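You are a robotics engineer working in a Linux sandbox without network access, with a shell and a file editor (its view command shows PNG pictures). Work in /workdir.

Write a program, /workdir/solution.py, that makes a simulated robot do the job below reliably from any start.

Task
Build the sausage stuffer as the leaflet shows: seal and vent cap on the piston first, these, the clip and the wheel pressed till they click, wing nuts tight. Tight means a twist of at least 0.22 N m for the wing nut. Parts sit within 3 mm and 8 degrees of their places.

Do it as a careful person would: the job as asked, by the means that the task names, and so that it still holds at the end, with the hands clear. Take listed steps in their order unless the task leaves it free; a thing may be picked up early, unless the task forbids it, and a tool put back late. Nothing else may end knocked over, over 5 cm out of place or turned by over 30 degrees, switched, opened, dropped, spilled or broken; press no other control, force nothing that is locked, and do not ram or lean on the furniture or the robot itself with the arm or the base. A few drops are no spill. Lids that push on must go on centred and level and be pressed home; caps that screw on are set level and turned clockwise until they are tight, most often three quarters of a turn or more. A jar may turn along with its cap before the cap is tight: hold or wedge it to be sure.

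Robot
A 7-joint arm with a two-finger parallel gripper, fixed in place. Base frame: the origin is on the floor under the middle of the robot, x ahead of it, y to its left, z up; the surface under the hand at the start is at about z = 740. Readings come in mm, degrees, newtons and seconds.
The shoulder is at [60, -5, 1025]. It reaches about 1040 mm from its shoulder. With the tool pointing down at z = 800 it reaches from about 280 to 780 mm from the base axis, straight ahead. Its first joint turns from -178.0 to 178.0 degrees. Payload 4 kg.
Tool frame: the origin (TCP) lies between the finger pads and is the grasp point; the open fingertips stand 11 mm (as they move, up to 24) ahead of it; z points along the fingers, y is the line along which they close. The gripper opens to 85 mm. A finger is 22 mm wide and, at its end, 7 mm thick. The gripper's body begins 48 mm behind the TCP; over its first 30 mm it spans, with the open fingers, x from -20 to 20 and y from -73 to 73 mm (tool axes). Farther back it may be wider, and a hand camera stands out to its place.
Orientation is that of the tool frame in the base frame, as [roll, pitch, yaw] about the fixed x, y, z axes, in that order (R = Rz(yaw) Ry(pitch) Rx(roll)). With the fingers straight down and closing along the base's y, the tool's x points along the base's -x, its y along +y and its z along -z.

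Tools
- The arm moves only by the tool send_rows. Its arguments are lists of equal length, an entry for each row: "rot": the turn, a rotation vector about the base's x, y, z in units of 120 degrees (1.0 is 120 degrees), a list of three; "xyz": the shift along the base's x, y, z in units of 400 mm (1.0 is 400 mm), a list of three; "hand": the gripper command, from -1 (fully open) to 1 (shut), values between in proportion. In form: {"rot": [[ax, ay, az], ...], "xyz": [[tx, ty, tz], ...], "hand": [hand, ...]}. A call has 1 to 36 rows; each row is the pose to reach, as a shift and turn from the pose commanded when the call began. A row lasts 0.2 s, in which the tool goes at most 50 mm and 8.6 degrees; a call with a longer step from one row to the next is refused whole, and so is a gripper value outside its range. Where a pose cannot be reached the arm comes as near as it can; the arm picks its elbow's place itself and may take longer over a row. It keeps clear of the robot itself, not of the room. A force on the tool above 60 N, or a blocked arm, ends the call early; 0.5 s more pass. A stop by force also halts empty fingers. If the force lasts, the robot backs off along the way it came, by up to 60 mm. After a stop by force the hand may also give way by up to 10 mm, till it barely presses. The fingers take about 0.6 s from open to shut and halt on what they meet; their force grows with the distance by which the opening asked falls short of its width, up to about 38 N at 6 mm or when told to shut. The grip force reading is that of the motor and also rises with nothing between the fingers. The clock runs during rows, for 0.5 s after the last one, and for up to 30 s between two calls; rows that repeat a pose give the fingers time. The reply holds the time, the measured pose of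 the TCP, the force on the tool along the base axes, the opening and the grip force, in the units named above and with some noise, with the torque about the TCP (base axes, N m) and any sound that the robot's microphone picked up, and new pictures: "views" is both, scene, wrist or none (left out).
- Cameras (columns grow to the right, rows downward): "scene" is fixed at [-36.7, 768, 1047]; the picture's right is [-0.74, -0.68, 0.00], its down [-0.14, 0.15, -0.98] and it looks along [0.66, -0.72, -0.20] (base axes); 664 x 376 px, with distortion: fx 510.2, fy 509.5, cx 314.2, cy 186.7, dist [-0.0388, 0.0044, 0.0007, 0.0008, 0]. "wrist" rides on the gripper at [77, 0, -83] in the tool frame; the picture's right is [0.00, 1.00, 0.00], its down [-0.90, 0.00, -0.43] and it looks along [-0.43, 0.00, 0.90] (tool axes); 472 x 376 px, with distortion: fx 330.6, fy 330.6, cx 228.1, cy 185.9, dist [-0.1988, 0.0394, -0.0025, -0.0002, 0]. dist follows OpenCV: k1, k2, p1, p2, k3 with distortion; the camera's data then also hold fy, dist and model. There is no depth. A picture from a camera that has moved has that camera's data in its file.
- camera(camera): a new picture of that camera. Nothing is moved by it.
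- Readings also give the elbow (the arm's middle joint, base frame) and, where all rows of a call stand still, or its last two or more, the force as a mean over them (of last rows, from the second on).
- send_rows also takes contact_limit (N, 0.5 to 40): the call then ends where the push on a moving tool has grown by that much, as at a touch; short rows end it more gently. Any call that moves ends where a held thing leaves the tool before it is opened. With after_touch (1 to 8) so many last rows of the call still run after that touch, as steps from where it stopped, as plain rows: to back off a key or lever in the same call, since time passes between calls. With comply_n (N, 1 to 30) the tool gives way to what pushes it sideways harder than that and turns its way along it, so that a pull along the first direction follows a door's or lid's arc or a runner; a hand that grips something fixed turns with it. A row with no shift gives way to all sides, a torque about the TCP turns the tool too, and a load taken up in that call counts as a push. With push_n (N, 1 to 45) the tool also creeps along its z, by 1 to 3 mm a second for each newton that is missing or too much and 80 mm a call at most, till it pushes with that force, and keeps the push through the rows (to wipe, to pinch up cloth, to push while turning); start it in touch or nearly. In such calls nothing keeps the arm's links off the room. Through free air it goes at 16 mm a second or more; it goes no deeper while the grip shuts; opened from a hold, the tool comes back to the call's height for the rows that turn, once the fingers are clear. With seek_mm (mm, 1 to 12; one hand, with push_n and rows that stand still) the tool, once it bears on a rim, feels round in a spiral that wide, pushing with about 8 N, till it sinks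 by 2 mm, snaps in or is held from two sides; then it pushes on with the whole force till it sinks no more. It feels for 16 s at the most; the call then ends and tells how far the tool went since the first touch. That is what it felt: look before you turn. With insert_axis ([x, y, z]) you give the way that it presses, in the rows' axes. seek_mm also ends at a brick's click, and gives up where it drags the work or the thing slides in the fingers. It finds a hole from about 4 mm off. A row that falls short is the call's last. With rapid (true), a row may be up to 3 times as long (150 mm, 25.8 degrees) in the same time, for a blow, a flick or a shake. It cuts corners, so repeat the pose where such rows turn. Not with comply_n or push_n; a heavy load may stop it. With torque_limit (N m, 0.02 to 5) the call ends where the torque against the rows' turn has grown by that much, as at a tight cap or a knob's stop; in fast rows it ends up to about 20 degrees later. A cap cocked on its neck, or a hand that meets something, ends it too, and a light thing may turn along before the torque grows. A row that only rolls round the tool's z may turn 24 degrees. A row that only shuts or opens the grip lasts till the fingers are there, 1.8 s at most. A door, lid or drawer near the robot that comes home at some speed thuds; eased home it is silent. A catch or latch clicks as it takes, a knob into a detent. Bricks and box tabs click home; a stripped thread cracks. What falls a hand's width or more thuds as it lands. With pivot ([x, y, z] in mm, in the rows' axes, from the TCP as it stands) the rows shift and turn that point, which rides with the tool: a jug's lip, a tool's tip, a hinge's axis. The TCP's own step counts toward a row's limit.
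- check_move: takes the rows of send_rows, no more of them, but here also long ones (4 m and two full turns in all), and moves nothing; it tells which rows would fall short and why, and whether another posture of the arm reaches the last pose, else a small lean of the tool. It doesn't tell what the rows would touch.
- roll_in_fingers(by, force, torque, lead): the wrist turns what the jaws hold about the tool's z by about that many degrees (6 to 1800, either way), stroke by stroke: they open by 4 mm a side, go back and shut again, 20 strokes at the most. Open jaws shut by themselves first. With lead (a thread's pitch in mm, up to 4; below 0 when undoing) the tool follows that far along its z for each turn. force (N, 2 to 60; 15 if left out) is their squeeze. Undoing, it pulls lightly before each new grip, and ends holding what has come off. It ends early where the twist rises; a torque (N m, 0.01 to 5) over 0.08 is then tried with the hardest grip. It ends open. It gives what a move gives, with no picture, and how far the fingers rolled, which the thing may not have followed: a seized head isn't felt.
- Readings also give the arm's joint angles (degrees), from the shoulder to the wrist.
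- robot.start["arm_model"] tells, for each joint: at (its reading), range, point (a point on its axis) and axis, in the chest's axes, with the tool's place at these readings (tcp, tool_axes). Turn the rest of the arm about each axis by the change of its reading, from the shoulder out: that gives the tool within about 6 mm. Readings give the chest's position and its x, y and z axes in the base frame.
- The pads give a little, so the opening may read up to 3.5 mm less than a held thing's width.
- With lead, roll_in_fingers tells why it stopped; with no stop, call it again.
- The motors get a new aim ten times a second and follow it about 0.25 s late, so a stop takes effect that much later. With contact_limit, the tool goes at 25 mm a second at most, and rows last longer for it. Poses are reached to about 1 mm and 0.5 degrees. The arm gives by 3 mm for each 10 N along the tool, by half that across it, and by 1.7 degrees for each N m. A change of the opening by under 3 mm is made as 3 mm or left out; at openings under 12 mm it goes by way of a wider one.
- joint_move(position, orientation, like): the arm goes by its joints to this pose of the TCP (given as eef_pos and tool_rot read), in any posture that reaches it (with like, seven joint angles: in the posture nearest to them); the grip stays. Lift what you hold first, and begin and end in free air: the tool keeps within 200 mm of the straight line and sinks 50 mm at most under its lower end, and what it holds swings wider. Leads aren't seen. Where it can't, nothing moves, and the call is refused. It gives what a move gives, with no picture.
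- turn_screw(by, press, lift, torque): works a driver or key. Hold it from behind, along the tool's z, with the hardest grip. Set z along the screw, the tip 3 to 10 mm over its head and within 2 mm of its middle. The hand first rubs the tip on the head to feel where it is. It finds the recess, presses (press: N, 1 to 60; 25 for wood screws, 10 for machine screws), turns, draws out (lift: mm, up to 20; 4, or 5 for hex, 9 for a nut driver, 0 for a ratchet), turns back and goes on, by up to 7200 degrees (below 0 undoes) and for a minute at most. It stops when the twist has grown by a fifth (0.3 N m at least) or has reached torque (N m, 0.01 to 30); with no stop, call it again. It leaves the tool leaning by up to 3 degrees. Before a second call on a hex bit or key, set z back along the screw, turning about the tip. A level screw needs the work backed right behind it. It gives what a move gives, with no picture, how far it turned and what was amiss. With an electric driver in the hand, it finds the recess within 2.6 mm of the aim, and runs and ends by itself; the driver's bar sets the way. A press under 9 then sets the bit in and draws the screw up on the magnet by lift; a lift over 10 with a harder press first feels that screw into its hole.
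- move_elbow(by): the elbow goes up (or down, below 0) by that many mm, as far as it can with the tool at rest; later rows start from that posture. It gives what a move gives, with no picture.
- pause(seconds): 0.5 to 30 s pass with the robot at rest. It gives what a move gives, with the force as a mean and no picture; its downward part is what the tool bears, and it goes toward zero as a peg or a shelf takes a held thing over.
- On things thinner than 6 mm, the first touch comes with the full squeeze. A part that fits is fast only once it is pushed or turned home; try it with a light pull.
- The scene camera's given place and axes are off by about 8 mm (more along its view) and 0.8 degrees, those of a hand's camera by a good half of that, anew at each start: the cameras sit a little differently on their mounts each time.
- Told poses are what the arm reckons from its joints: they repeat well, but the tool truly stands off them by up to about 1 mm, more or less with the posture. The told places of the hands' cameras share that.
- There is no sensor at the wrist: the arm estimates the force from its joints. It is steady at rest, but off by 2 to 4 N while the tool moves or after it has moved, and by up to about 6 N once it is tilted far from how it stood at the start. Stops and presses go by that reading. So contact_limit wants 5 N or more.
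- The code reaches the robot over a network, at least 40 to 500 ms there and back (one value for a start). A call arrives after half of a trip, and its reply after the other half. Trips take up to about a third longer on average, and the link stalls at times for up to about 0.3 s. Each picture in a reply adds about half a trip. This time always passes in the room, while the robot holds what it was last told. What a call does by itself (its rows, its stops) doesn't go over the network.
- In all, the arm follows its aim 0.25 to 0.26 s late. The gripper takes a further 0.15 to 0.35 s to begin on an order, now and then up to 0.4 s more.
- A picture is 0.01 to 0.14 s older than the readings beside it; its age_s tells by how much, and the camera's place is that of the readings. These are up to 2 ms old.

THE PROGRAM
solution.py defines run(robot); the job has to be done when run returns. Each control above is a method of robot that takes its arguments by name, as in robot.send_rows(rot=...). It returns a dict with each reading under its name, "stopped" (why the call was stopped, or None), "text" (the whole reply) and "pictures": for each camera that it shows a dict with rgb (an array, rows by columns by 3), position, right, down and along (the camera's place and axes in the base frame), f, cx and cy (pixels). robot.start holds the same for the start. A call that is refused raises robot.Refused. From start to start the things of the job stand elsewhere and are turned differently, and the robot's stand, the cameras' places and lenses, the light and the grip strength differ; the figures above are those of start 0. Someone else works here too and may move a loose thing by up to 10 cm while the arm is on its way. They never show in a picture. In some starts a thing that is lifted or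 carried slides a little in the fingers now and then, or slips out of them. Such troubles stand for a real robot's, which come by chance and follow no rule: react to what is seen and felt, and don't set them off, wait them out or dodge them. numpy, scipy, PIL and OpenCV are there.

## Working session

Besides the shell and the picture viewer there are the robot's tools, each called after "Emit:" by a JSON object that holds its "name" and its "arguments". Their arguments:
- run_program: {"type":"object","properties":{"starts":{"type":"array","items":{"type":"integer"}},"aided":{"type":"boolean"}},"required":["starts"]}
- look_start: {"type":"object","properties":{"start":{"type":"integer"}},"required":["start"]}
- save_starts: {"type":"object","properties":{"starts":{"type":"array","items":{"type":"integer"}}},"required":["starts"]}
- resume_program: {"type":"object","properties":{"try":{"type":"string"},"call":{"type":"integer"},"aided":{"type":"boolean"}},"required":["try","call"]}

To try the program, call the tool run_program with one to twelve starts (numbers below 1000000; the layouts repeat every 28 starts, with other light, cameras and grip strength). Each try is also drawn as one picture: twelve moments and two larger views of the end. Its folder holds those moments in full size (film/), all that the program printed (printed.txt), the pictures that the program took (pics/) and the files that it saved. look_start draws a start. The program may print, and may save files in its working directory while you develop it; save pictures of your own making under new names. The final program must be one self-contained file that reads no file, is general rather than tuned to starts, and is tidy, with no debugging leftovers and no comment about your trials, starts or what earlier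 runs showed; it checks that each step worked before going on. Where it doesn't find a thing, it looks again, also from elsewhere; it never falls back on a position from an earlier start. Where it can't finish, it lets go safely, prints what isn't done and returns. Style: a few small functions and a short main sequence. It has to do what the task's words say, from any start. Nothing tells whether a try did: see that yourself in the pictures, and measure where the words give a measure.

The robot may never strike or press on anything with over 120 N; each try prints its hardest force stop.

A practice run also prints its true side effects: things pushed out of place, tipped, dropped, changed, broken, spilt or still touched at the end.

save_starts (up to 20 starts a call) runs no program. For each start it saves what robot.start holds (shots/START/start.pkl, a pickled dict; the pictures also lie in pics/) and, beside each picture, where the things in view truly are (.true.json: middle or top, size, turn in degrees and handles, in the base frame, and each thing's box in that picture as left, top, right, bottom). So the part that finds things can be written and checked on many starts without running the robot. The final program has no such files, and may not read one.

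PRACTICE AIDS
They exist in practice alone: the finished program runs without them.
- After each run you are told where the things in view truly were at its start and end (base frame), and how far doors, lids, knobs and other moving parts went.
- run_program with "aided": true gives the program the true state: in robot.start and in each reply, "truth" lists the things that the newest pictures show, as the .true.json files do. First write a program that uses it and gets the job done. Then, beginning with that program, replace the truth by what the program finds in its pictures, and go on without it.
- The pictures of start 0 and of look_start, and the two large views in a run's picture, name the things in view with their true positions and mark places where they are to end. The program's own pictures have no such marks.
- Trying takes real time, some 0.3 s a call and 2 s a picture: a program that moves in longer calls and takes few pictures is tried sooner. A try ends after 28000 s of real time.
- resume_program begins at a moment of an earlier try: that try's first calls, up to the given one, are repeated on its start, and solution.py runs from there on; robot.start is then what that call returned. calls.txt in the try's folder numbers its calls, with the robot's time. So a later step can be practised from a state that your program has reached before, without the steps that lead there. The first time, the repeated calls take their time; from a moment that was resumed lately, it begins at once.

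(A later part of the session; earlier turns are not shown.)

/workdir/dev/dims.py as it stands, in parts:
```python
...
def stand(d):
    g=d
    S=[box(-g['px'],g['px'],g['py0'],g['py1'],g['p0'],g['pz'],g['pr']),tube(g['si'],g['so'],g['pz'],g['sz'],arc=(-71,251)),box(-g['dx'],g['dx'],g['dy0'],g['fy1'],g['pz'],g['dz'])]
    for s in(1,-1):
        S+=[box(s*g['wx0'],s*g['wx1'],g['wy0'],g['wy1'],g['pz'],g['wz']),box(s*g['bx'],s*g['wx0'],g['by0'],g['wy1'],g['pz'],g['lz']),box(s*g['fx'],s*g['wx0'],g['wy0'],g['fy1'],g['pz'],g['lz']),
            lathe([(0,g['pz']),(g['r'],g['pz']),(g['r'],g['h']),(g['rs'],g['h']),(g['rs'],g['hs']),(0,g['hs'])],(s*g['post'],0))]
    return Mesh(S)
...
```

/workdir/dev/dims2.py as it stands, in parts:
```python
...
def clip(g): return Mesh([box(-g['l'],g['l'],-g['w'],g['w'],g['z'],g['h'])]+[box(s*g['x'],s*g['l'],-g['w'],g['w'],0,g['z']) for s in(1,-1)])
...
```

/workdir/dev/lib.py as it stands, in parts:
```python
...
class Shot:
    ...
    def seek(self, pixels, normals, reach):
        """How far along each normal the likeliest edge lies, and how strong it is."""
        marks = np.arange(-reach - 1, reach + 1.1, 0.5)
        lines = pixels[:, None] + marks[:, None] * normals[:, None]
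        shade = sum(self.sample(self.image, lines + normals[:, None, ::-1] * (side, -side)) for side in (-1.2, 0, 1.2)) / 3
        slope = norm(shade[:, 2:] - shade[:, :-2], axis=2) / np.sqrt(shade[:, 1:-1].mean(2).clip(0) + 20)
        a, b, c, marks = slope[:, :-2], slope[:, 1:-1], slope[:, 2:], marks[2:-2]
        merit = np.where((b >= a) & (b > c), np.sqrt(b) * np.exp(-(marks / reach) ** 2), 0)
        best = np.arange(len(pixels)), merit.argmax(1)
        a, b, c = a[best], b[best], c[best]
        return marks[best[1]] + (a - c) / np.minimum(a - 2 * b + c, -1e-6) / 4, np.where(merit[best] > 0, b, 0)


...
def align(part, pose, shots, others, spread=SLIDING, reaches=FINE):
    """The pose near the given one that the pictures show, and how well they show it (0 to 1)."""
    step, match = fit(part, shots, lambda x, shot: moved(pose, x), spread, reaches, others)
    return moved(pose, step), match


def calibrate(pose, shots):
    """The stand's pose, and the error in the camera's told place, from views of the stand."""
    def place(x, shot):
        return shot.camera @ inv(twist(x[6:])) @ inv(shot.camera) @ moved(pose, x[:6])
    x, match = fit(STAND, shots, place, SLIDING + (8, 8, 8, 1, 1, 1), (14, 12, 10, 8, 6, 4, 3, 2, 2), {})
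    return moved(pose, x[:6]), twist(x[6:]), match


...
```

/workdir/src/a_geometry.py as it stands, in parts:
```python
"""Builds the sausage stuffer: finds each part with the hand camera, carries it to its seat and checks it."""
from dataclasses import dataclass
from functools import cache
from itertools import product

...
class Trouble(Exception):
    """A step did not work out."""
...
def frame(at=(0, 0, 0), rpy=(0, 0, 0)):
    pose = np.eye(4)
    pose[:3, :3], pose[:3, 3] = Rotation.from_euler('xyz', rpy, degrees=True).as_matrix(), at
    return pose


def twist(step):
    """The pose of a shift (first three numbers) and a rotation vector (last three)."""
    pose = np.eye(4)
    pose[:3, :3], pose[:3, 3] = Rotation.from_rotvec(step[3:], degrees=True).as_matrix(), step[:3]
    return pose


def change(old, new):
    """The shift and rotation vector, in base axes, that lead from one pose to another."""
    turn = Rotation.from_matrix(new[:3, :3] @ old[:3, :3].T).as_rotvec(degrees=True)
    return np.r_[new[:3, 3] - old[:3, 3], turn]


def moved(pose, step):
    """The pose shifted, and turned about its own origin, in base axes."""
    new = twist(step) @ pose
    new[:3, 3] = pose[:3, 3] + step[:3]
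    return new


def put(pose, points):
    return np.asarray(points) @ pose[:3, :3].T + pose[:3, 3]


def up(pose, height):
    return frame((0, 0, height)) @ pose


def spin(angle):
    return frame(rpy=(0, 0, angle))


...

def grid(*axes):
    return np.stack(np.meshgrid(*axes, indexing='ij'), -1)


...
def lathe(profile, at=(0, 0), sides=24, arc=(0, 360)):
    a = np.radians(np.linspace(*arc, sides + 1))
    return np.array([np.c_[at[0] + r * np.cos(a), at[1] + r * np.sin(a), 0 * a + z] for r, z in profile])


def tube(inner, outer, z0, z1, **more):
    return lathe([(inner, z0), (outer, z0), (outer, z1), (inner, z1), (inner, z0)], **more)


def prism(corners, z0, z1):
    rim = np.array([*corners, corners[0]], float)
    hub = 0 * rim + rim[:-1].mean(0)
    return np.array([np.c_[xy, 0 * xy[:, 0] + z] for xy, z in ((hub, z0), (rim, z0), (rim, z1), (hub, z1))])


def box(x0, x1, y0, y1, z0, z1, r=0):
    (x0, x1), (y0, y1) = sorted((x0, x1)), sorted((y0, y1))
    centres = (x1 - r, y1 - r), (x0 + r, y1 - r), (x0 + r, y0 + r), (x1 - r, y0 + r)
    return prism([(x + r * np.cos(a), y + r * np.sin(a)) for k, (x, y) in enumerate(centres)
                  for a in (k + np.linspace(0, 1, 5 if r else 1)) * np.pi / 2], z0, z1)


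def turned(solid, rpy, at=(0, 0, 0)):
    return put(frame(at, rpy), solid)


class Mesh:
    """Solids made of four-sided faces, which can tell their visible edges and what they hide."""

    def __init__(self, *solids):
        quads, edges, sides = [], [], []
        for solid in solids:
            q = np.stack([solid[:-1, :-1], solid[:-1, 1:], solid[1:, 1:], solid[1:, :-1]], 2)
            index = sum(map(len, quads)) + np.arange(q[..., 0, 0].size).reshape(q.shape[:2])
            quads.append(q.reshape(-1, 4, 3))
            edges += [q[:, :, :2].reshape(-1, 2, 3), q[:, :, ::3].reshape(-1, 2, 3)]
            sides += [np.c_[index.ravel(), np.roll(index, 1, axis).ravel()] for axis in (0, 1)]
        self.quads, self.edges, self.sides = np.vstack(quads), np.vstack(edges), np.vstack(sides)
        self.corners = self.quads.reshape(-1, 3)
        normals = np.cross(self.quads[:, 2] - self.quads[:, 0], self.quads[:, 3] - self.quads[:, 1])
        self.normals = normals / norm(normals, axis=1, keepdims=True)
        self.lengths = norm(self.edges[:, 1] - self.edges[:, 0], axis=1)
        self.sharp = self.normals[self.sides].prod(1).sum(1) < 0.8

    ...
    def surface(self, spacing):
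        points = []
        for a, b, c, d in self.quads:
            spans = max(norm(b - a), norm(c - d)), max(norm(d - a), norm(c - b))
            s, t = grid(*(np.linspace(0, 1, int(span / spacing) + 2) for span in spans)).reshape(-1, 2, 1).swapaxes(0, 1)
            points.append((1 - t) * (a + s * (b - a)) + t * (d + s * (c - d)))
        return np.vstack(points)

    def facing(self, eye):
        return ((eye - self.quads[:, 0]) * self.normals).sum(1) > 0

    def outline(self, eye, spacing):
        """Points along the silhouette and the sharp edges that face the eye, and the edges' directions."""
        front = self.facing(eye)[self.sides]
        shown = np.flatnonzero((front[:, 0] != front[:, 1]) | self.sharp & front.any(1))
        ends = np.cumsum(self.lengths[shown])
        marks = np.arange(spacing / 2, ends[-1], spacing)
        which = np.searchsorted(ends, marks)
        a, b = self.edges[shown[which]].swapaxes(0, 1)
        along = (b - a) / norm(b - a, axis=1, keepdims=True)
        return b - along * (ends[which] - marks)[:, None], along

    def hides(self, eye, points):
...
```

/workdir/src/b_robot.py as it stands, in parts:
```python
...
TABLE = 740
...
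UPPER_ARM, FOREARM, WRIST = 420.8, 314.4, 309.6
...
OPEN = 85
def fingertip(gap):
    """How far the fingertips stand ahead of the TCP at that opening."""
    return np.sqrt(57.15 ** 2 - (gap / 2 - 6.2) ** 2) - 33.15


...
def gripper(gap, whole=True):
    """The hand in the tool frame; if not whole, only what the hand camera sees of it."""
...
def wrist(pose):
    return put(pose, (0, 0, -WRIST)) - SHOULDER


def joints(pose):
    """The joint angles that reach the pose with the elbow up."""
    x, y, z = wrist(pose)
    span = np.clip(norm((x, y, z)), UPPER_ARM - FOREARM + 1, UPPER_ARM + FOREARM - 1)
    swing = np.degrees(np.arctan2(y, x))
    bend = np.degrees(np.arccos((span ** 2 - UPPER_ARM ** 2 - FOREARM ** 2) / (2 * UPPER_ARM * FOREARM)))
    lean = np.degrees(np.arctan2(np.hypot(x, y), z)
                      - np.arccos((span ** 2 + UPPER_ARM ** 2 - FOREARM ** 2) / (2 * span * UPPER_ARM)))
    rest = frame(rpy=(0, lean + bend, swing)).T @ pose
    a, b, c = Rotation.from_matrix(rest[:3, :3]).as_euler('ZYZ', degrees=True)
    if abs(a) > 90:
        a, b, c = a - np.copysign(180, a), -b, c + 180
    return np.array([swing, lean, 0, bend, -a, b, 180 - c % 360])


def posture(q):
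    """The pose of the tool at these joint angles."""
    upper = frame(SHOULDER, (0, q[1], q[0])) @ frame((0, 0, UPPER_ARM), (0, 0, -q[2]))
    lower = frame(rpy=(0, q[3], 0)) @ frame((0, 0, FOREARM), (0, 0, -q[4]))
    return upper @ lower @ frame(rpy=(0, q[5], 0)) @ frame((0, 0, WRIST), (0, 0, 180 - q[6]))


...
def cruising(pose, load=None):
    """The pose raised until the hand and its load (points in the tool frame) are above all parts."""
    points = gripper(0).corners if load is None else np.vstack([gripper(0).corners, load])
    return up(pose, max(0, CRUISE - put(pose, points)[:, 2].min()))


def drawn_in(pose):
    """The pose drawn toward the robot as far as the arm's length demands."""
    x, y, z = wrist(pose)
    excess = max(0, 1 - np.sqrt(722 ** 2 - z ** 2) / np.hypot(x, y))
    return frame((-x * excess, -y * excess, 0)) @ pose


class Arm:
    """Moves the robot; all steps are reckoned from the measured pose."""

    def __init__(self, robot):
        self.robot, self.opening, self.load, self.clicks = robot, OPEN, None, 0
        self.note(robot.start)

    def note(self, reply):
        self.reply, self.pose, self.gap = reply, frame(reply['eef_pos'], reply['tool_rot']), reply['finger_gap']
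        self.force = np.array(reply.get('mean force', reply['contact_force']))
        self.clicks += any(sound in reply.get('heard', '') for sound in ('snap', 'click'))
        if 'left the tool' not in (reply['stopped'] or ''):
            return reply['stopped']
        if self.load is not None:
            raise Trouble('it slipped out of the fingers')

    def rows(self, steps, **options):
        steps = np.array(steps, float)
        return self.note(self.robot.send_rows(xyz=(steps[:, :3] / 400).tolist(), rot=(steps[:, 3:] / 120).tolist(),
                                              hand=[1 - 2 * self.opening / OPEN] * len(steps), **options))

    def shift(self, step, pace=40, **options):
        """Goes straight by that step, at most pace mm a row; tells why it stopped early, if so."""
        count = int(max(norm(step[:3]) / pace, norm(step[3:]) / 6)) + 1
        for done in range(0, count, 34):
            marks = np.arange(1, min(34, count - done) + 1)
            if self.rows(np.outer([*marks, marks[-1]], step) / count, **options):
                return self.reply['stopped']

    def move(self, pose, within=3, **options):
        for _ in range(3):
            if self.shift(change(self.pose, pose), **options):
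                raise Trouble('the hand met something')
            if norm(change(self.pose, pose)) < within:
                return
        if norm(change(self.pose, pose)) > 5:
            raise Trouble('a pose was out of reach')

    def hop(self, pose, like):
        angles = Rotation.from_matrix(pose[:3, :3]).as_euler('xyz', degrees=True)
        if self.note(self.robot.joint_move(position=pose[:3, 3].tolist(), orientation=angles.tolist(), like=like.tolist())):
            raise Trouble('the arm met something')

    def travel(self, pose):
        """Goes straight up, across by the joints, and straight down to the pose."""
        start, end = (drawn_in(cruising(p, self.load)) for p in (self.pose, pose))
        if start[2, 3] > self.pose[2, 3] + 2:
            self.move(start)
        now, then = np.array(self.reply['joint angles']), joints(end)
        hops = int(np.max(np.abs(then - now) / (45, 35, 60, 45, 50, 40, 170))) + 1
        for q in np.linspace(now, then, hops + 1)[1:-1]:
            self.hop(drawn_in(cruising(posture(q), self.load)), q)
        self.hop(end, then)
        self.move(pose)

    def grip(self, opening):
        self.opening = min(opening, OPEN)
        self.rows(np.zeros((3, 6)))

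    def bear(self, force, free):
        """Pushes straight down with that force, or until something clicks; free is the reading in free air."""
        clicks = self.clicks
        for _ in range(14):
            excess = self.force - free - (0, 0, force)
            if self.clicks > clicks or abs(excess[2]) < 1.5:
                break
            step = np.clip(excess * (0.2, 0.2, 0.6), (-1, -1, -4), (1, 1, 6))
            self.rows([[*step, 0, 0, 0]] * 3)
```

View /workdir/tmp/a.png

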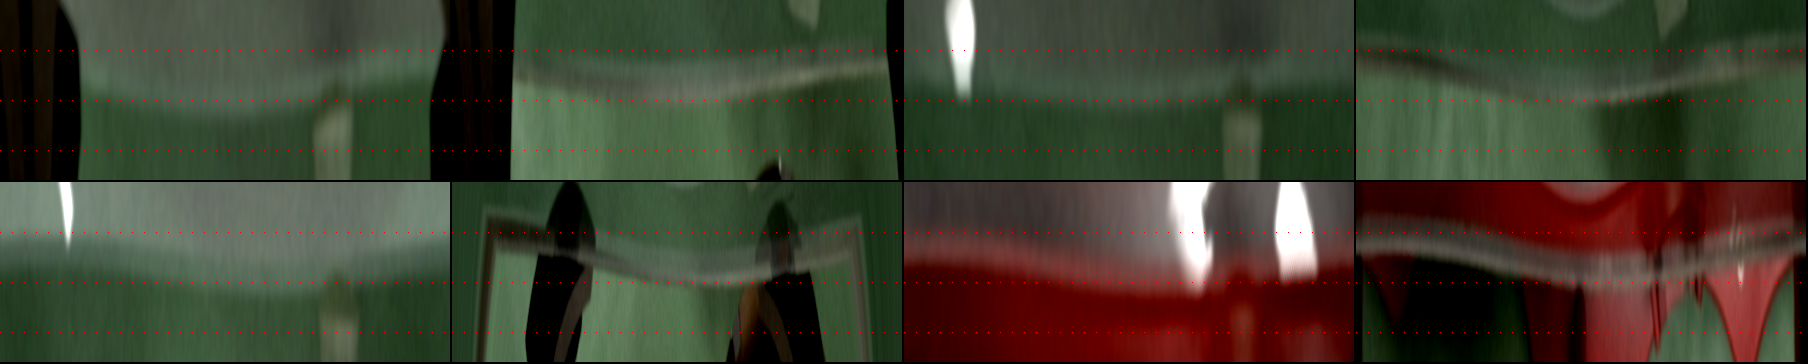

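```bash
cd /workdir; mkdir -p old; cp -r src old/src_ctx2; python3 - <<'E'
import re
p='src/a_geometry.py'; s=open(p).read()
s=s.replace("from functools import cache\n","from functools import cache, cached_property\n")
s=s.replace('''    def __init__(self, *solids):
        quads''','''    def __init__(self, *solids, clear=False):
        self.solids, self.clear = solids, clear
        quads''')
s=s.replace("self.sharp & front.any(1))","self.sharp & (front.any(1) | self.clear))")
s=s.replace('''        front = self.facing(eye)
        rays''','''        front = self.facing(eye) & (not self.clear)
        rays''')
s=s.replace('''def grid(*axes):''','''def heading(x, y, *_):
    return np.degrees(np.arctan2(y, x))


def grid(*axes):''')
open(p,'w').write(s)

p='src/b_robot.py'; s=open(p).read()
a=s.index("def joints(pose):"); b=s.index("def posture(q):")
s=s[:a]+'''def joints(pose):
    """The joint angles that reach the pose with the elbow up."""
    x, y, z = wrist(pose)
    span = np.clip(norm((x, y, z)), UPPER_ARM - FOREARM + 1, UPPER_ARM + FOREARM - 1)
    bend = np.degrees(np.arccos((span ** 2 - UPPER_ARM ** 2 - FOREARM ** 2) / (2 * UPPER_ARM * FOREARM)))
    lift = np.degrees(np.arccos((span ** 2 + UPPER_ARM ** 2 - FOREARM ** 2) / (2 * span * UPPER_ARM)))
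    swing, lean = heading(x, y), heading(z, np.hypot(x, y)) - lift
    rest = frame(rpy=(0, lean + bend, swing)).T @ pose
    side = np.copysign(1, rest[0, 2])
    twist5, twist7 = heading(*side * rest[:, 2]), heading(*side * rest[2, :2] * (-1, 1))
    return np.array([swing, lean, 0, bend, -twist5, side * heading(rest[2, 2], norm(rest[:2, 2])), 180 - twist7 % 360])


'''+s[b:]
a=s.index("class Arm:")
s=s[:a]+'''class Arm:
    """Moves the robot; all steps are reckoned from the measured pose."""

    def __init__(self, robot):
        self.robot, self.opening, self.clicks = robot, OPEN, 0
        self.load = None                 # the points of the held part, in the tool frame
        self.note(robot.start)

    def note(self, reply):
        """Takes in the robot's reply and tells why the call was stopped, if it was."""
        self.reply, self.pose, self.gap = reply, frame(reply['eef_pos'], reply['tool_rot']), reply['finger_gap']
        self.angles, self.force = np.array(reply['joint angles']), np.array(reply.get('mean force', reply['contact_force']))
        self.clicks += any(sound in reply.get('heard', '') for sound in ('snap', 'click'))
        if 'left the tool' not in (reply['stopped'] or ''):
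            return reply['stopped']
        if self.load is not None:
            self.load = None
            raise Trouble('it slipped out of the fingers')

    def call(self, control, **arguments):
        try:
            return self.note(getattr(self.robot, control)(**arguments))
        except self.robot.Refused as refusal:
            raise Trouble(f'the robot refused: {refusal}') from None

    def rows(self, steps, **options):
        steps = np.array(steps, float)
        return self.call('send_rows', xyz=(steps[:, :3] / 400).tolist(), rot=(steps[:, 3:] / 120).tolist(),
                         hand=[1 - 2 * self.opening / OPEN] * len(steps), **options)

    def shift(self, step, pace=40, sweep=6, **options):
        """Goes straight by that step, at most pace mm and sweep degrees a row; tells why it stopped early, if so."""
        count = int(max(norm(step[:3]) / pace, norm(step[3:]) / sweep)) + 1
        for done in range(0, count, 34):
            marks = np.arange(1, min(34, count - done) + 1)
            if self.rows(np.outer([*marks, marks[-1]], step) / count, **options):
                return self.reply['stopped']

    def move(self, pose, within=3, **options):
        for _ in range(3):
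            if self.shift(change(self.pose, pose), **options):
                raise Trouble('the hand met something')
            if norm(change(self.pose, pose)) < within:
                return
        if norm(change(self.pose, pose)) > 5:
            raise Trouble('a pose was out of reach')

    def hop(self, pose, like):
        angles = Rotation.from_matrix(pose[:3, :3]).as_euler('xyz', degrees=True)
        if self.call('joint_move', position=pose[:3, 3].tolist(), orientation=angles.tolist(), like=like.tolist()):
            raise Trouble('the arm met something')

    def rise(self):
        """Goes straight up until the hand and its load are above all parts."""
        top = drawn_in(cruising(self.pose, self.load))
        if top[2, 3] > self.pose[2, 3] + 2:
            self.move(top)

    def travel(self, pose):
        """Goes straight up, across by the joints, and straight down to the pose."""
        self.rise()
        end = drawn_in(cruising(pose, self.load))
        now, then = self.angles, joints(end)
        hops = int(np.max(np.abs(then - now) / (45, 35, 60, 45, 50, 40, 170))) + 1
        for q in np.linspace(now, then, hops + 1)[1:-1]:
            self.hop(drawn_in(cruising(posture(q), self.load)), q)
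        self.hop(end, then)
        self.move(pose)

    def grip(self, opening):
        opening = np.clip(opening, 0, OPEN)
        if opening != self.opening:
            self.opening = opening
            self.rows(np.zeros((3, 6)))

    def lower(self, depth):
        """Goes down slowly by that depth, or until it touches something."""
        self.shift((0, 0, -depth, 0, 0, 0), pace=2, contact_limit=6)

    def bear(self, force, free):
        """Pushes straight down with that force, or until something clicks; free is the reading in free air."""
        clicks = self.clicks
        for _ in range(14):
            excess = self.force - free - (0, 0, force)
            if self.clicks > clicks or abs(excess[2]) < 1.5:
                break
            step = np.clip(excess * (0.2, 0.2, 0.6), (-1, -1, -4), (1, 1, 6))
            self.rows([[*step, 0, 0, 0]] * 3)

    def turn(self, angle, sweep, **options):
        """Turns clockwise about the vertical, at most sweep degrees a row; tells why it stopped early, if so."""
        return self.shift((0, 0, 0, 0, 0, -angle), sweep=sweep, **options)

    def torque(self, readings):
        """The mean torque against clockwise turning, in N m."""
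        total = 0
        for _ in range(readings):
            self.call('pause', seconds=0.5)
            total += self.reply['ft_torque'][2]
        return total / readings


'''
open(p,'w').write(s)
E
cat > src/c_parts.py <<'E'
# ---------------------------------------------------------------- the kit

@dataclass(eq=False)
class Grip:
    pose: np.ndarray                     # of the tool, in the part's frame
    width: float
    cost: float


def grips(width, spot, depth, yaws, tilts, rest=np.eye(4)):
    """Grips on a resting part whose pads reach down to the spot (turned by the yaw) and bear on depth mm above it."""
    pad = grid(np.arange(-11, 12), [0], fingertip(width) - np.arange(38)).reshape(-1, 3)
    found = []
    for yaw, tilt in product(yaws, tilts):
        points = put(hand(0, tilt), pad)
        low = points[:, 2].min()
        x, y, _ = points[points[:, 2] < low + depth].mean(0)
        pose = inv(rest) @ spin(yaw) @ frame(np.subtract(spot, (x, y, low))) @ hand(0, tilt)
        found.append(Grip(pose, width, abs(tilt - tilts[0]) / 40))
    return found


@dataclass(eq=False)
class Part:
    name: str
    mesh: Mesh
    colour: tuple
    grips: list                          # grips that can seat it
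    spares: list = ()                    # further grips, good for moving it on the table
    tamps: list = ()                     # for a part that clicks: ways to press on it with the fingertips
    rest: np.ndarray = field(default_factory=frame)      # its pose when it lies at the table's origin
    mark: Mesh = None                    # the detail that tells which way it faces, if its outline does not
    turns: int = 1                       # how many times a full turn brings it back onto itself
    host: 'Part' = None
    seat: np.ndarray = None              # its place in the host's frame
    entry: float = 0                     # how far above its seat it is still clear of everything
    jam: float = 0                       # if it stops higher above its seat than this, it has not gone in
    short: float = 0                     # how far above its seat the fingers have to let go of it
    push: float = 0                      # the force with which the grip presses it home


# Colours are ranges of redness, blueness and brightness, as logarithms relative to the table's.
GREEN = (-0.08, 0.08), (-0.09, 0.08), (-1.3, 0.6)
RED = (0.25, 3), (-0.2, 0.5), (-3, 0.6)
ORANGE = (0.35, 1.2), (-1.5, -0.2), (-1.3, 0.5)
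BLUE = (-1, 0.05), (0.25, 1.2), (-1.5, 0.5)
WHITE = (0.07, 0.27), (0.03, 0.25), (0, 1.5)
BLACK = (0.04, 0.3), (0.04, 0.3), (-2.5, -0.25)
STEEL = (0.06, 0.27), (0.04, 0.27), (-1.5, 1.5)
GLASS = (0.04, 0.17), (0.04, 0.17), (-0.7, 0.3)

ROUND = range(0, 360, 15)
LEANING = 0, 20, 40
CAP_REST, NOZZLE_REST = frame((8, 0, 6.3), (0, -90, 0)), frame((0, 0, 15.7), (8, 0, 0))
WING = (7, 2), (13.4, 5.1), (17.9, 14.8), (16.4, 18.9), (10.9, 18.5), (7, 10.7)
STUB = tube(0, 2.8, 19.1, 27, at=(19.4, 0))[:4]
OUTLET = turned(tube(7, 10.7, 39, 49.7), (90, 0, 0), (0, 0, 18))

STAND = Part(
    'stand', Mesh(box(-84.1, 84.1, -69.7, 51.1, 2.3, 13.1, 13), tube(40, 44.2, 13.1, 23, sides=40, arc=(-71, 251)),
                  box(-10.1, 10.1, -69.7, -56.2, 13.1, 22.3),
                  *(solid for s in (1, -1) for solid in (
                      box(s * 16.8, s * 21.9, -63.5, -47.6, 13.1, 49.3), box(s * 12.8, s * 16.8, -50.3, -47.6, 13.1, 44.3),
                      box(s * 10.4, s * 16.8, -63.5, -56.2, 13.1, 44.3),
                      lathe([(0, 13.1), (7, 13.1), (7, 141.6), (3.8, 141.6), (3.8, 169), (0, 169)], (s * 62, 0))))),
    RED, grips(44, (-55.5, 0, 22), 26, [90], (25, 35, 15, 45)))
PISTON = Part(
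    'piston', Mesh(lathe([(0, 0), (35.3, 0), (35.3, 8.4), (27.9, 8.4), (27.9, 19.1), (0, 19.1)], sides=48), STUB,
                   lathe([(0, 19.1), (5.8, 19.1), (5.8, 152.3), (4.1, 152.3), (4.1, 164), (0, 164)])),
    WHITE, grips(11.6, (0, 0, 124), 28, ROUND, (15, 0, 30, 45)), mark=Mesh(STUB),
    host=STAND, seat=frame((0, 0, 19)), entry=112, jam=12, push=15)
SEAL = Part(
    'seal', Mesh(tube(29.9, 35.3, 0, 9.5, sides=48)),
    ORANGE, [grip for y in (32.5, -32.5) for grip in grips(5.4, (0, y, 3), 6.5, ROUND, [50])],
    spares=grips(5.4, (0, 32.5, 2), 7.5, ROUND, LEANING), tamps=grips(61, (0, 0, 9.5), 1, ROUND, (56, 62)), turns=24,
    host=PISTON, seat=frame((0, 0, 9)), entry=160, jam=14, short=8.5)
CAP = Part(
    'vent cap', Mesh(lathe([(0, 10), (3.2, 10), (3.2, 0), (6.3, 0), (6.3, 15), (5.3, 16), (0, 16)])),
    BLUE, grips(12.6, (-4, 0, 1.2), 8, [0], [55], CAP_REST) + grips(12.6, (4.5, 0, 1.2), 8, [180], [-42], CAP_REST),
    spares=grips(12.6, (0, 0, 1.5), 9, (0, 180), LEANING, CAP_REST) + grips(16, (0, 0, 1.5), 9, (90, 270), LEANING, CAP_REST),
    tamps=grips(0, (0, 0, 16), 1, ROUND, (50, 56)), rest=CAP_REST, mark=Mesh(lathe([(0, 0), (3.2, 0), (3.2, 0.1)])), turns=24,
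    host=PISTON, seat=frame((19.4, 0, 20)), entry=10, jam=5.8, short=4)
BARREL = Part(
    'barrel', Mesh(lathe([(0, 0), (38.8, 0), (38.8, 115), (35.8, 115), (35.8, 5), (0, 5)], sides=48), OUTLET, clear=True),
    GLASS, grips(78, (0, 0, 87), 28, ROUND, (0, 15, 30, 45)), mark=Mesh(OUTLET),
    host=STAND, seat=frame((0, 0, 14)), entry=40, jam=6, push=8)
NOZZLE = Part(
    'nozzle', Mesh(turned(box(-15.7, 15.7, -15.5, 15.5, -1.9, 1.9), (90, 0, 0)),
                   turned(lathe([(0, 1.9), (9.6, 1.9), (6.7, 70), (0, 70)]), (90, 0, 0))),
    WHITE, grips(17.6, (-29, 0, 3), 14, [90], (25, 35, 45), NOZZLE_REST),
    spares=grips(17.6, (-29, 0, 3), 14, [90], (10, -10), NOZZLE_REST) + grips(17.6, (29, 0, 3), 14, [270], LEANING, NOZZLE_REST),
    rest=NOZZLE_REST, host=STAND, seat=frame((0, -53.3, 31.5)), entry=36, jam=8, push=8)
CLIP = Part(
    'clip', Mesh(box(-25.5, 25.5, -7.8, 7.8, 12, 16.2), *(box(s * 23, s * 25.5, -7.8, 7.8, 0, 12) for s in (1, -1))),
    BLACK, grips(51.5, (0, 0, 2), 14, (90, 270), (35, 45)),
    spares=grips(15.6, (0, 0, 3), 13, (0, 180), LEANING) + grips(51.5, (0, 0, 2), 14, (90, 270), (0, 15)),
    tamps=grips(0, (0, 0, 16.2), 1, (90, 270), (35, 45)), turns=2,
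    host=STAND, seat=frame((0, -55.5, 39)), entry=15, jam=6.5, push=33)
CROSSHEAD = Part(
    'crosshead', Mesh(box(-76, 76, -13.8, 13.8, 0, 14, 9), tube(7.2, 12.9, 14, 22),
                      *(tube(4.5, 4.51, 14, 14.01, at=(x, 0), sides=16) for x in (62, -62))),
    RED, grips(27.6, (0, 0, 3), 11, (0, 180), (0, 15, 30)), spares=grips(27.6, (0, 0, 3), 11, (0, 180), [45]), turns=2,
    host=STAND, seat=frame((0, 0, 142)), entry=42, jam=7, push=8)
NUTS = [Part(
    'wing nut', Mesh(lathe([(4, 0), (7.7, 0), (7.2, 10.7), (4, 10.7), (4, 0)]),
                     *(turned(prism(WING, -1.6, 1.6), (90, 0, yaw)) for yaw in (0, 180))),
    STEEL, grips(15.2, (0, 0, 2), 9, (0, 180), [0]),
    spares=grips(15.2, (0, 0, 2), 9, (0, 180), (20, 40)) + grips(35.8, (0, 0, 4), 14, (90, 270), LEANING), turns=24,
    host=STAND, seat=frame((x, 0, 156)), entry=16, jam=10.5, push=4) for x in (62, -62)]
WHEEL = Part(
    'wheel', Mesh(tube(0, 12, 0, 13.5)[:4], lathe([(0, 13.5), (29, 13.5), (29, 22.5), (0, 25)], sides=12)),
    BLACK, grips(56, (0, 0, 10), 12, range(15, 360, 30), (0, 15, 30)), spares=grips(56, (0, 0, 10), 12, range(15, 360, 30), [45]),
    tamps=grips(0, (0, 0, 25), 1, ROUND, (0, 15, 30)), turns=12,
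    host=STAND, seat=frame((0, 0, 171)), entry=14, jam=6.5, push=28)
KIT = [STAND, SEAL, CAP, BARREL, NOZZLE, CLIP, PISTON, CROSSHEAD, *NUTS, WHEEL]


E
sed -i 's/from dataclasses import dataclass$/from dataclasses import dataclass, field/' src/a_geometry.py
cat > src/d_vision.py <<'E'
# ---------------------------------------------------------------- pictures

class Shot:
    """A picture of the hand camera. Things in it are pairs of a mesh and a pose."""

    def __init__(self, picture, tool, gap):
        self.picture, self.tool, self.fingers = picture, tool, (gripper(round(gap), False), tool)
        self.image = cv2.GaussianBlur(picture['rgb'].astype(np.float32), (0, 0), 0.7)
        self.camera = np.eye(4)
        self.camera[:3] = np.transpose([picture[key] for key in ('right', 'down', 'along', 'position')])

    def pixels(self, points, pose=np.eye(4)):
        """Where points, given in a frame with that pose, lie in the picture."""
        points = put(inv(self.camera) @ pose, points)
        x, y = np.moveaxis(np.clip(points[..., :2] / np.maximum(points[..., 2:], 1), -1.2, 1.2), -1, 0)
        p, (k1, k2, p1, p2, _) = self.picture, self.picture['dist']
        r = x * x + y * y
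        gain = 1 + k1 * r + k2 * r * r
        return np.stack([p['cx'] + p['f'] * (x * gain + 2 * p1 * x * y + p2 * (r + 2 * x * x)),
                         p['cy'] + p['fy'] * (y * gain + p1 * (r + 2 * y * y) + 2 * p2 * x * y)], -1)

    def shows(self, pixels):
        return ((pixels > 3) & (pixels < np.array(self.image.shape[1::-1]) - 4)).all(-1)

    def cover(self, things, margin=2):
        """The mask of the pixels that the things cover."""
        mask = np.zeros(self.image.shape[:2], np.uint8)
        for mesh, pose in things:
            for quad in self.pixels(mesh.quads, pose).round().astype(np.int32):
                cv2.fillConvexPoly(mask, quad, 1)
        return cv2.dilate(mask, np.ones((2 * margin + 1,) * 2)) > 0

    def coloured(self, colour, table):
        """The mask of the pixels that have this colour."""
        r, g, b = np.moveaxis(np.log((cv2.GaussianBlur(self.image, (0, 0), 0.7) + 6) / (table + 6)), -1, 0)
        return np.all([(low < tone) & (tone < high) for tone, (low, high) in zip((r - g, b - g, g), colour)], 0)

    def edges(self, mesh, pose, others):
        """The mesh's visible edge points, their pixels and the edges' normals in the picture."""
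        eye = put(inv(pose), self.camera[:3, 3])
        scale = norm(eye) / self.picture['f']
        points, along = mesh.outline(eye, 3 * scale)
        pixels = self.pixels(points, pose)
        along = self.pixels(points + along * scale, pose) - pixels
        seen = self.shows(pixels) & (norm(along, axis=1) > 0.3)
        for blind, at in (self.fingers, (mesh, pose), *others):
            seen[seen] = ~blind.hides(put(inv(at), self.camera[:3, 3]), put(inv(at) @ pose, points[seen]))
        return points[seen], pixels[seen], along[seen, ::-1] * (1, -1) / norm(along[seen], axis=1, keepdims=True)

    @cached_property
    def grain(self):
        """For each pixel, the doubled angle of its gradient as a vector, whose length nears 1 on an edge."""
        y, x = np.gradient(self.image, axis=(0, 1)) / np.sqrt(self.image.mean(2, keepdims=True) + 20)
        xx, xy, yy = (cv2.GaussianBlur(term.sum(2), (0, 0), 0.6) for term in (x * x, x * y, y * y))
        return np.dstack([xx - yy, 2 * xy]) * (~self.cover([self.fingers]) / (xx + yy + 0.15))[..., None]

    def rate(self, pixels, normals):
        """How clearly an edge with that normal lies at each pixel (up to 1)."""
        x, y = normals.T
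        return (sample(self.grain, pixels) * np.c_[x * x - y * y, 2 * x * y]).sum(-1)

    def seek(self, pixels, normals, reach):
        """How far along each normal the likeliest edge lies, and how strong it is."""
        marks = np.arange(-reach - 1, reach + 1.1, 0.5)
        lines = pixels[:, None] + marks[:, None] * normals[:, None]
        shade = np.mean([sample(self.image, lines + normals[:, None, ::-1] * (side, -side), cv2.INTER_CUBIC)
                         for side in (-1.2, 0, 1.2)], 0)
        slope = norm(shade[:, 2:] - shade[:, :-2], axis=2) / np.sqrt(shade[:, 1:-1].mean(2).clip(0) + 20)
        a, b, c, marks = slope[:, :-2], slope[:, 1:-1], slope[:, 2:], marks[2:-2]
        merit = np.where((b >= a) & (b > c), np.sqrt(b) * np.exp(-(marks / reach) ** 2), 0)
        best = np.arange(len(pixels)), merit.argmax(1)
        a, b, c = a[best], b[best], c[best]
        return marks[best[1]] + (a - c) / np.minimum(a - 2 * b + c, -1e-6) / 4, np.where(merit[best] > 0, b, 0)


def sample(image, pixels, kind=cv2.INTER_LINEAR):
    """The image's values at a table of pixels; zero outside it."""
    return cv2.remap(image.astype(np.float32), pixels.astype(np.float32), None, kind)


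def scan(mesh, pose, shots, others, shifts):
    """The pose moved by that one of the shifts which puts most of the mesh's edges on those of the pictures."""
    merit = -norm(shifts, axis=1) / 10
    for shot in shots:
        points, _, normals = shot.edges(mesh, pose, others)
        if len(points):
            merit += shot.rate(shot.pixels(put(pose, points) + shifts[:, None]), normals).sum(1)
    return frame(shifts[merit.argmax()]) @ pose


def fit(mesh, shots, place, spread, reaches, others):
    """Finds the numbers x, each about zero within its spread, at which the mesh's edges at the pose place(x, shot)
    lie on those of the pictures. Also tells what share of its edges were found there."""
    x, spread = np.zeros(len(spread)), np.array(spread, float)
    for reach in reaches:
        rows = [np.zeros((0, len(x) + 2))]
        for shot in shots:
            points, pixels, normals = shot.edges(mesh, place(x * spread, shot), others)
            if len(points):
                nudged = (place((x + dx) * spread, shot) for dx in np.eye(len(x)) / 100)
                slopes = [100 * ((shot.pixels(points, pose) - pixels) * normals).sum(1) for pose in nudged]
                rows.append(np.column_stack([*slopes, *shot.seek(pixels, normals, reach)]))
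        *slopes, offsets, strengths = np.vstack(rows).T
        slopes, trust, step = np.array(slopes), np.minimum(strengths / 0.6, 1) ** 2, 0 * x
        for k in range(6):
            weights = trust / (1 + ((offsets - step @ slopes) / (reach / (3 + k) + 0.15)) ** 2) / 4
            step = np.linalg.solve(slopes * weights @ slopes.T + np.eye(len(x)), slopes * weights @ offsets - x)
        x += step
    return x * spread, (trust * np.exp(-(offsets - step @ slopes) ** 2)).sum() / (len(trust) + 10)


SLIDING = 20, 20, 0, 0, 0, 20            # how a part can be off on the table: along x, y, z and about them
NEARBY = grid(np.arange(-8., 9), np.arange(-8., 9), [0]).reshape(-1, 3)
FINE = 4, 3, 2, 2


def align(mesh, pose, shots, others, spread=SLIDING, shifts=NEARBY):
    """The pose near the given one that the pictures show, and how well they show it (0 to 1)."""
    pose = scan(mesh, pose, shots, others, shifts)
    step, match = fit(mesh, shots, lambda x, shot: moved(pose, x), spread, FINE, others)
    return moved(pose, step), match


def calibrate(pose, shots):
    """The stand's pose, and the error in the camera's told place, from views of the stand."""
    def place(x, shot):
        return shot.camera @ inv(twist(x[6:])) @ inv(shot.camera) @ moved(pose, x[:6])
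    x, match = fit(STAND.mesh, shots, place, SLIDING + (8, 8, 8, 1, 1, 1), (14, 12, 10, 8, 6) + FINE, [])
    return moved(pose, x[:6]), twist(x[6:]), match


def orient(part, pose, shots, others):
    """The pose turned about the vertical so that the part's mark lies where the pictures show it."""
    middle = put(pose, (0, 0, 8)) * (1, 1, 0)

    def merit(pose):
        seen = [(shot, *shot.edges(part.mark, pose, [(part.mesh, pose), *others])[1:]) for shot in shots]
        return sum((shot.rate(pixels[None], normals) - 0.25).sum() for shot, pixels, normals in seen if len(pixels))
    angles = range(0, 360, 180 if part is CAP else 3)
    return max((frame(middle) @ spin(angle) @ frame(-middle) @ pose for angle in angles), key=merit)


E
cat > src/e_search.py <<'E'
# ---------------------------------------------------------------- searching the table

CORNER, CELLS = np.array([150, -500]), (900, 1400)           # of the table's maps, whose cells are 1 mm wide


def plane(height, middle=None, radius=0):
    """Points 2 mm apart at that height above the table: all over it, or around a middle."""
    low, high = (CORNER, CORNER + CELLS) if middle is None else (middle[:2] - radius, middle[:2] + radius)
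    return grid(np.arange(low[0], high[0], 2), np.arange(low[1], high[1], 2), [TABLE + height])[:, :, 0]


def table_colour(shots):
    """The commonest colour ahead of the robot."""
    ahead = plane(0, np.array([590, 200]), 200)[::3, ::3]
    colours = np.vstack([sample(shot.image, shot.pixels(ahead))[shot.shows(shot.pixels(ahead))] for shot in shots])
    tints = np.log(colours[:, ::2] + 6) - np.log(colours[:, 1:2] + 6)
    counts, *marks = np.histogram2d(*tints.T, bins=[np.arange(-1, 1, 0.04)] * 2)
    peak = [mark[k] + 0.02 for mark, k in zip(marks, np.unravel_index(counts.argmax(), counts.shape))]
    return np.median(colours[norm(tints - peak, axis=1) < 0.06], axis=0)


def spot(part, shots, others, table, middle=None, radius=0):
    """The likeliest poses of the part, with how well its colour fills its outline and the table's surrounds it."""
    body = put(part.rest, part.mesh.surface(1.5))
    body = body[body[:, 2] < 26]
    centre = (body.min(0) + body.max(0)) / 2
    points, sums = plane(centre[2], middle, radius), 0
    for shot in shots:
        masks = shot.coloured(part.colour, table), shot.coloured(GREEN, table), np.ones(shot.image.shape[:2])
        sums += sample(np.dstack(masks) * ~shot.cover([shot.fingers, *others])[..., None], shot.pixels(points))
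    own, green, _ = np.moveaxis((2 * sums - sums[..., 2:]) / (sums[..., 2:] + 0.1), -1, 0)
    yaws, merits = range(0, 360, 10), []
    for yaw in yaws[:18]:
        half = int(norm(body - centre, axis=1).max() / 2) + 8
        inside = np.zeros((2 * half + 1,) * 2, np.float32)
        inside[tuple((put(spin(yaw), body - centre)[:, :2] / 2 + half).round().astype(int).T)] = 1
        halo = cv2.dilate(inside, np.ones((13, 13))) - cv2.dilate(inside, np.ones((5, 5)))
        merits.append(cv2.filter2D(own, -1, inside / inside.sum()) + cv2.filter2D(green, -1, halo / halo.sum()))
    merit, turn = np.max(merits, 0) / 2, np.argmax(merits, 0)
    for _ in range(3):
        cell = np.unravel_index(merit.argmax(), merit.shape)
        for yaw in yaws[turn[cell]::18]:
            yield frame(points[cell], (0, 0, yaw)) @ frame(-centre) @ part.rest, merit[cell]
        merit[norm(points - points[cell], axis=2) < 25] = -1


def chart(shots, things, table):
    """A height map of what else stands on the table: each spot is as high as no picture sees past it."""
    bare = [cv2.morphologyEx(np.uint8(shot.coloured(GREEN, table) & ~shot.cover([shot.fingers]) | shot.cover(things, 4)),
                             cv2.MORPH_OPEN, np.ones((3, 3))) for shot in shots]
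    levels = 4, 25, 50, 90, 140, 200, 270
    free = [np.any([sample(mask, shot.pixels(plane(level))) > 0.5 for mask, shot in zip(bare, shots)], 0) for level in levels[:-1]]
    outlines, _ = cv2.findContours(cv2.erode(np.uint8(free[0]), np.ones((5, 5))), cv2.RETR_EXTERNAL, cv2.CHAIN_APPROX_SIMPLE)
    taken = cv2.fillConvexPoly(np.zeros(free[0].shape, np.uint8), cv2.convexHull(max(outlines, key=cv2.contourArea)), 1)
    heights = TABLE - 1 + np.float32(taken)
    for seen, level in zip(free, levels[1:]):
        taken = cv2.morphologyEx(taken & ~seen, cv2.MORPH_OPEN, np.ones((4, 4)))
        heights[taken > 0] = TABLE + level
    return heights.repeat(2, 0).repeat(2, 1)


E
git mv 2>/dev/null; mv src/e_plan.py src/f_plan.py; sed -i '/^CORNER, CELLS/,+2d' src/f_plan.py; head -12 src/f_plan.py
```

```text
# ---------------------------------------------------------------- room to move

def cells(points):
    return tuple(np.clip((points[:, :2] - CORNER).round().astype(int), 0, np.subtract(CELLS, 1)).T)


class Room:
    """Height maps of the table with the given parts on it: one with a tight margin, one with a wide one."""

    def __init__(self, clutter, poses):
        heights = clutter.copy()
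        for part, pose in poses.items():
```

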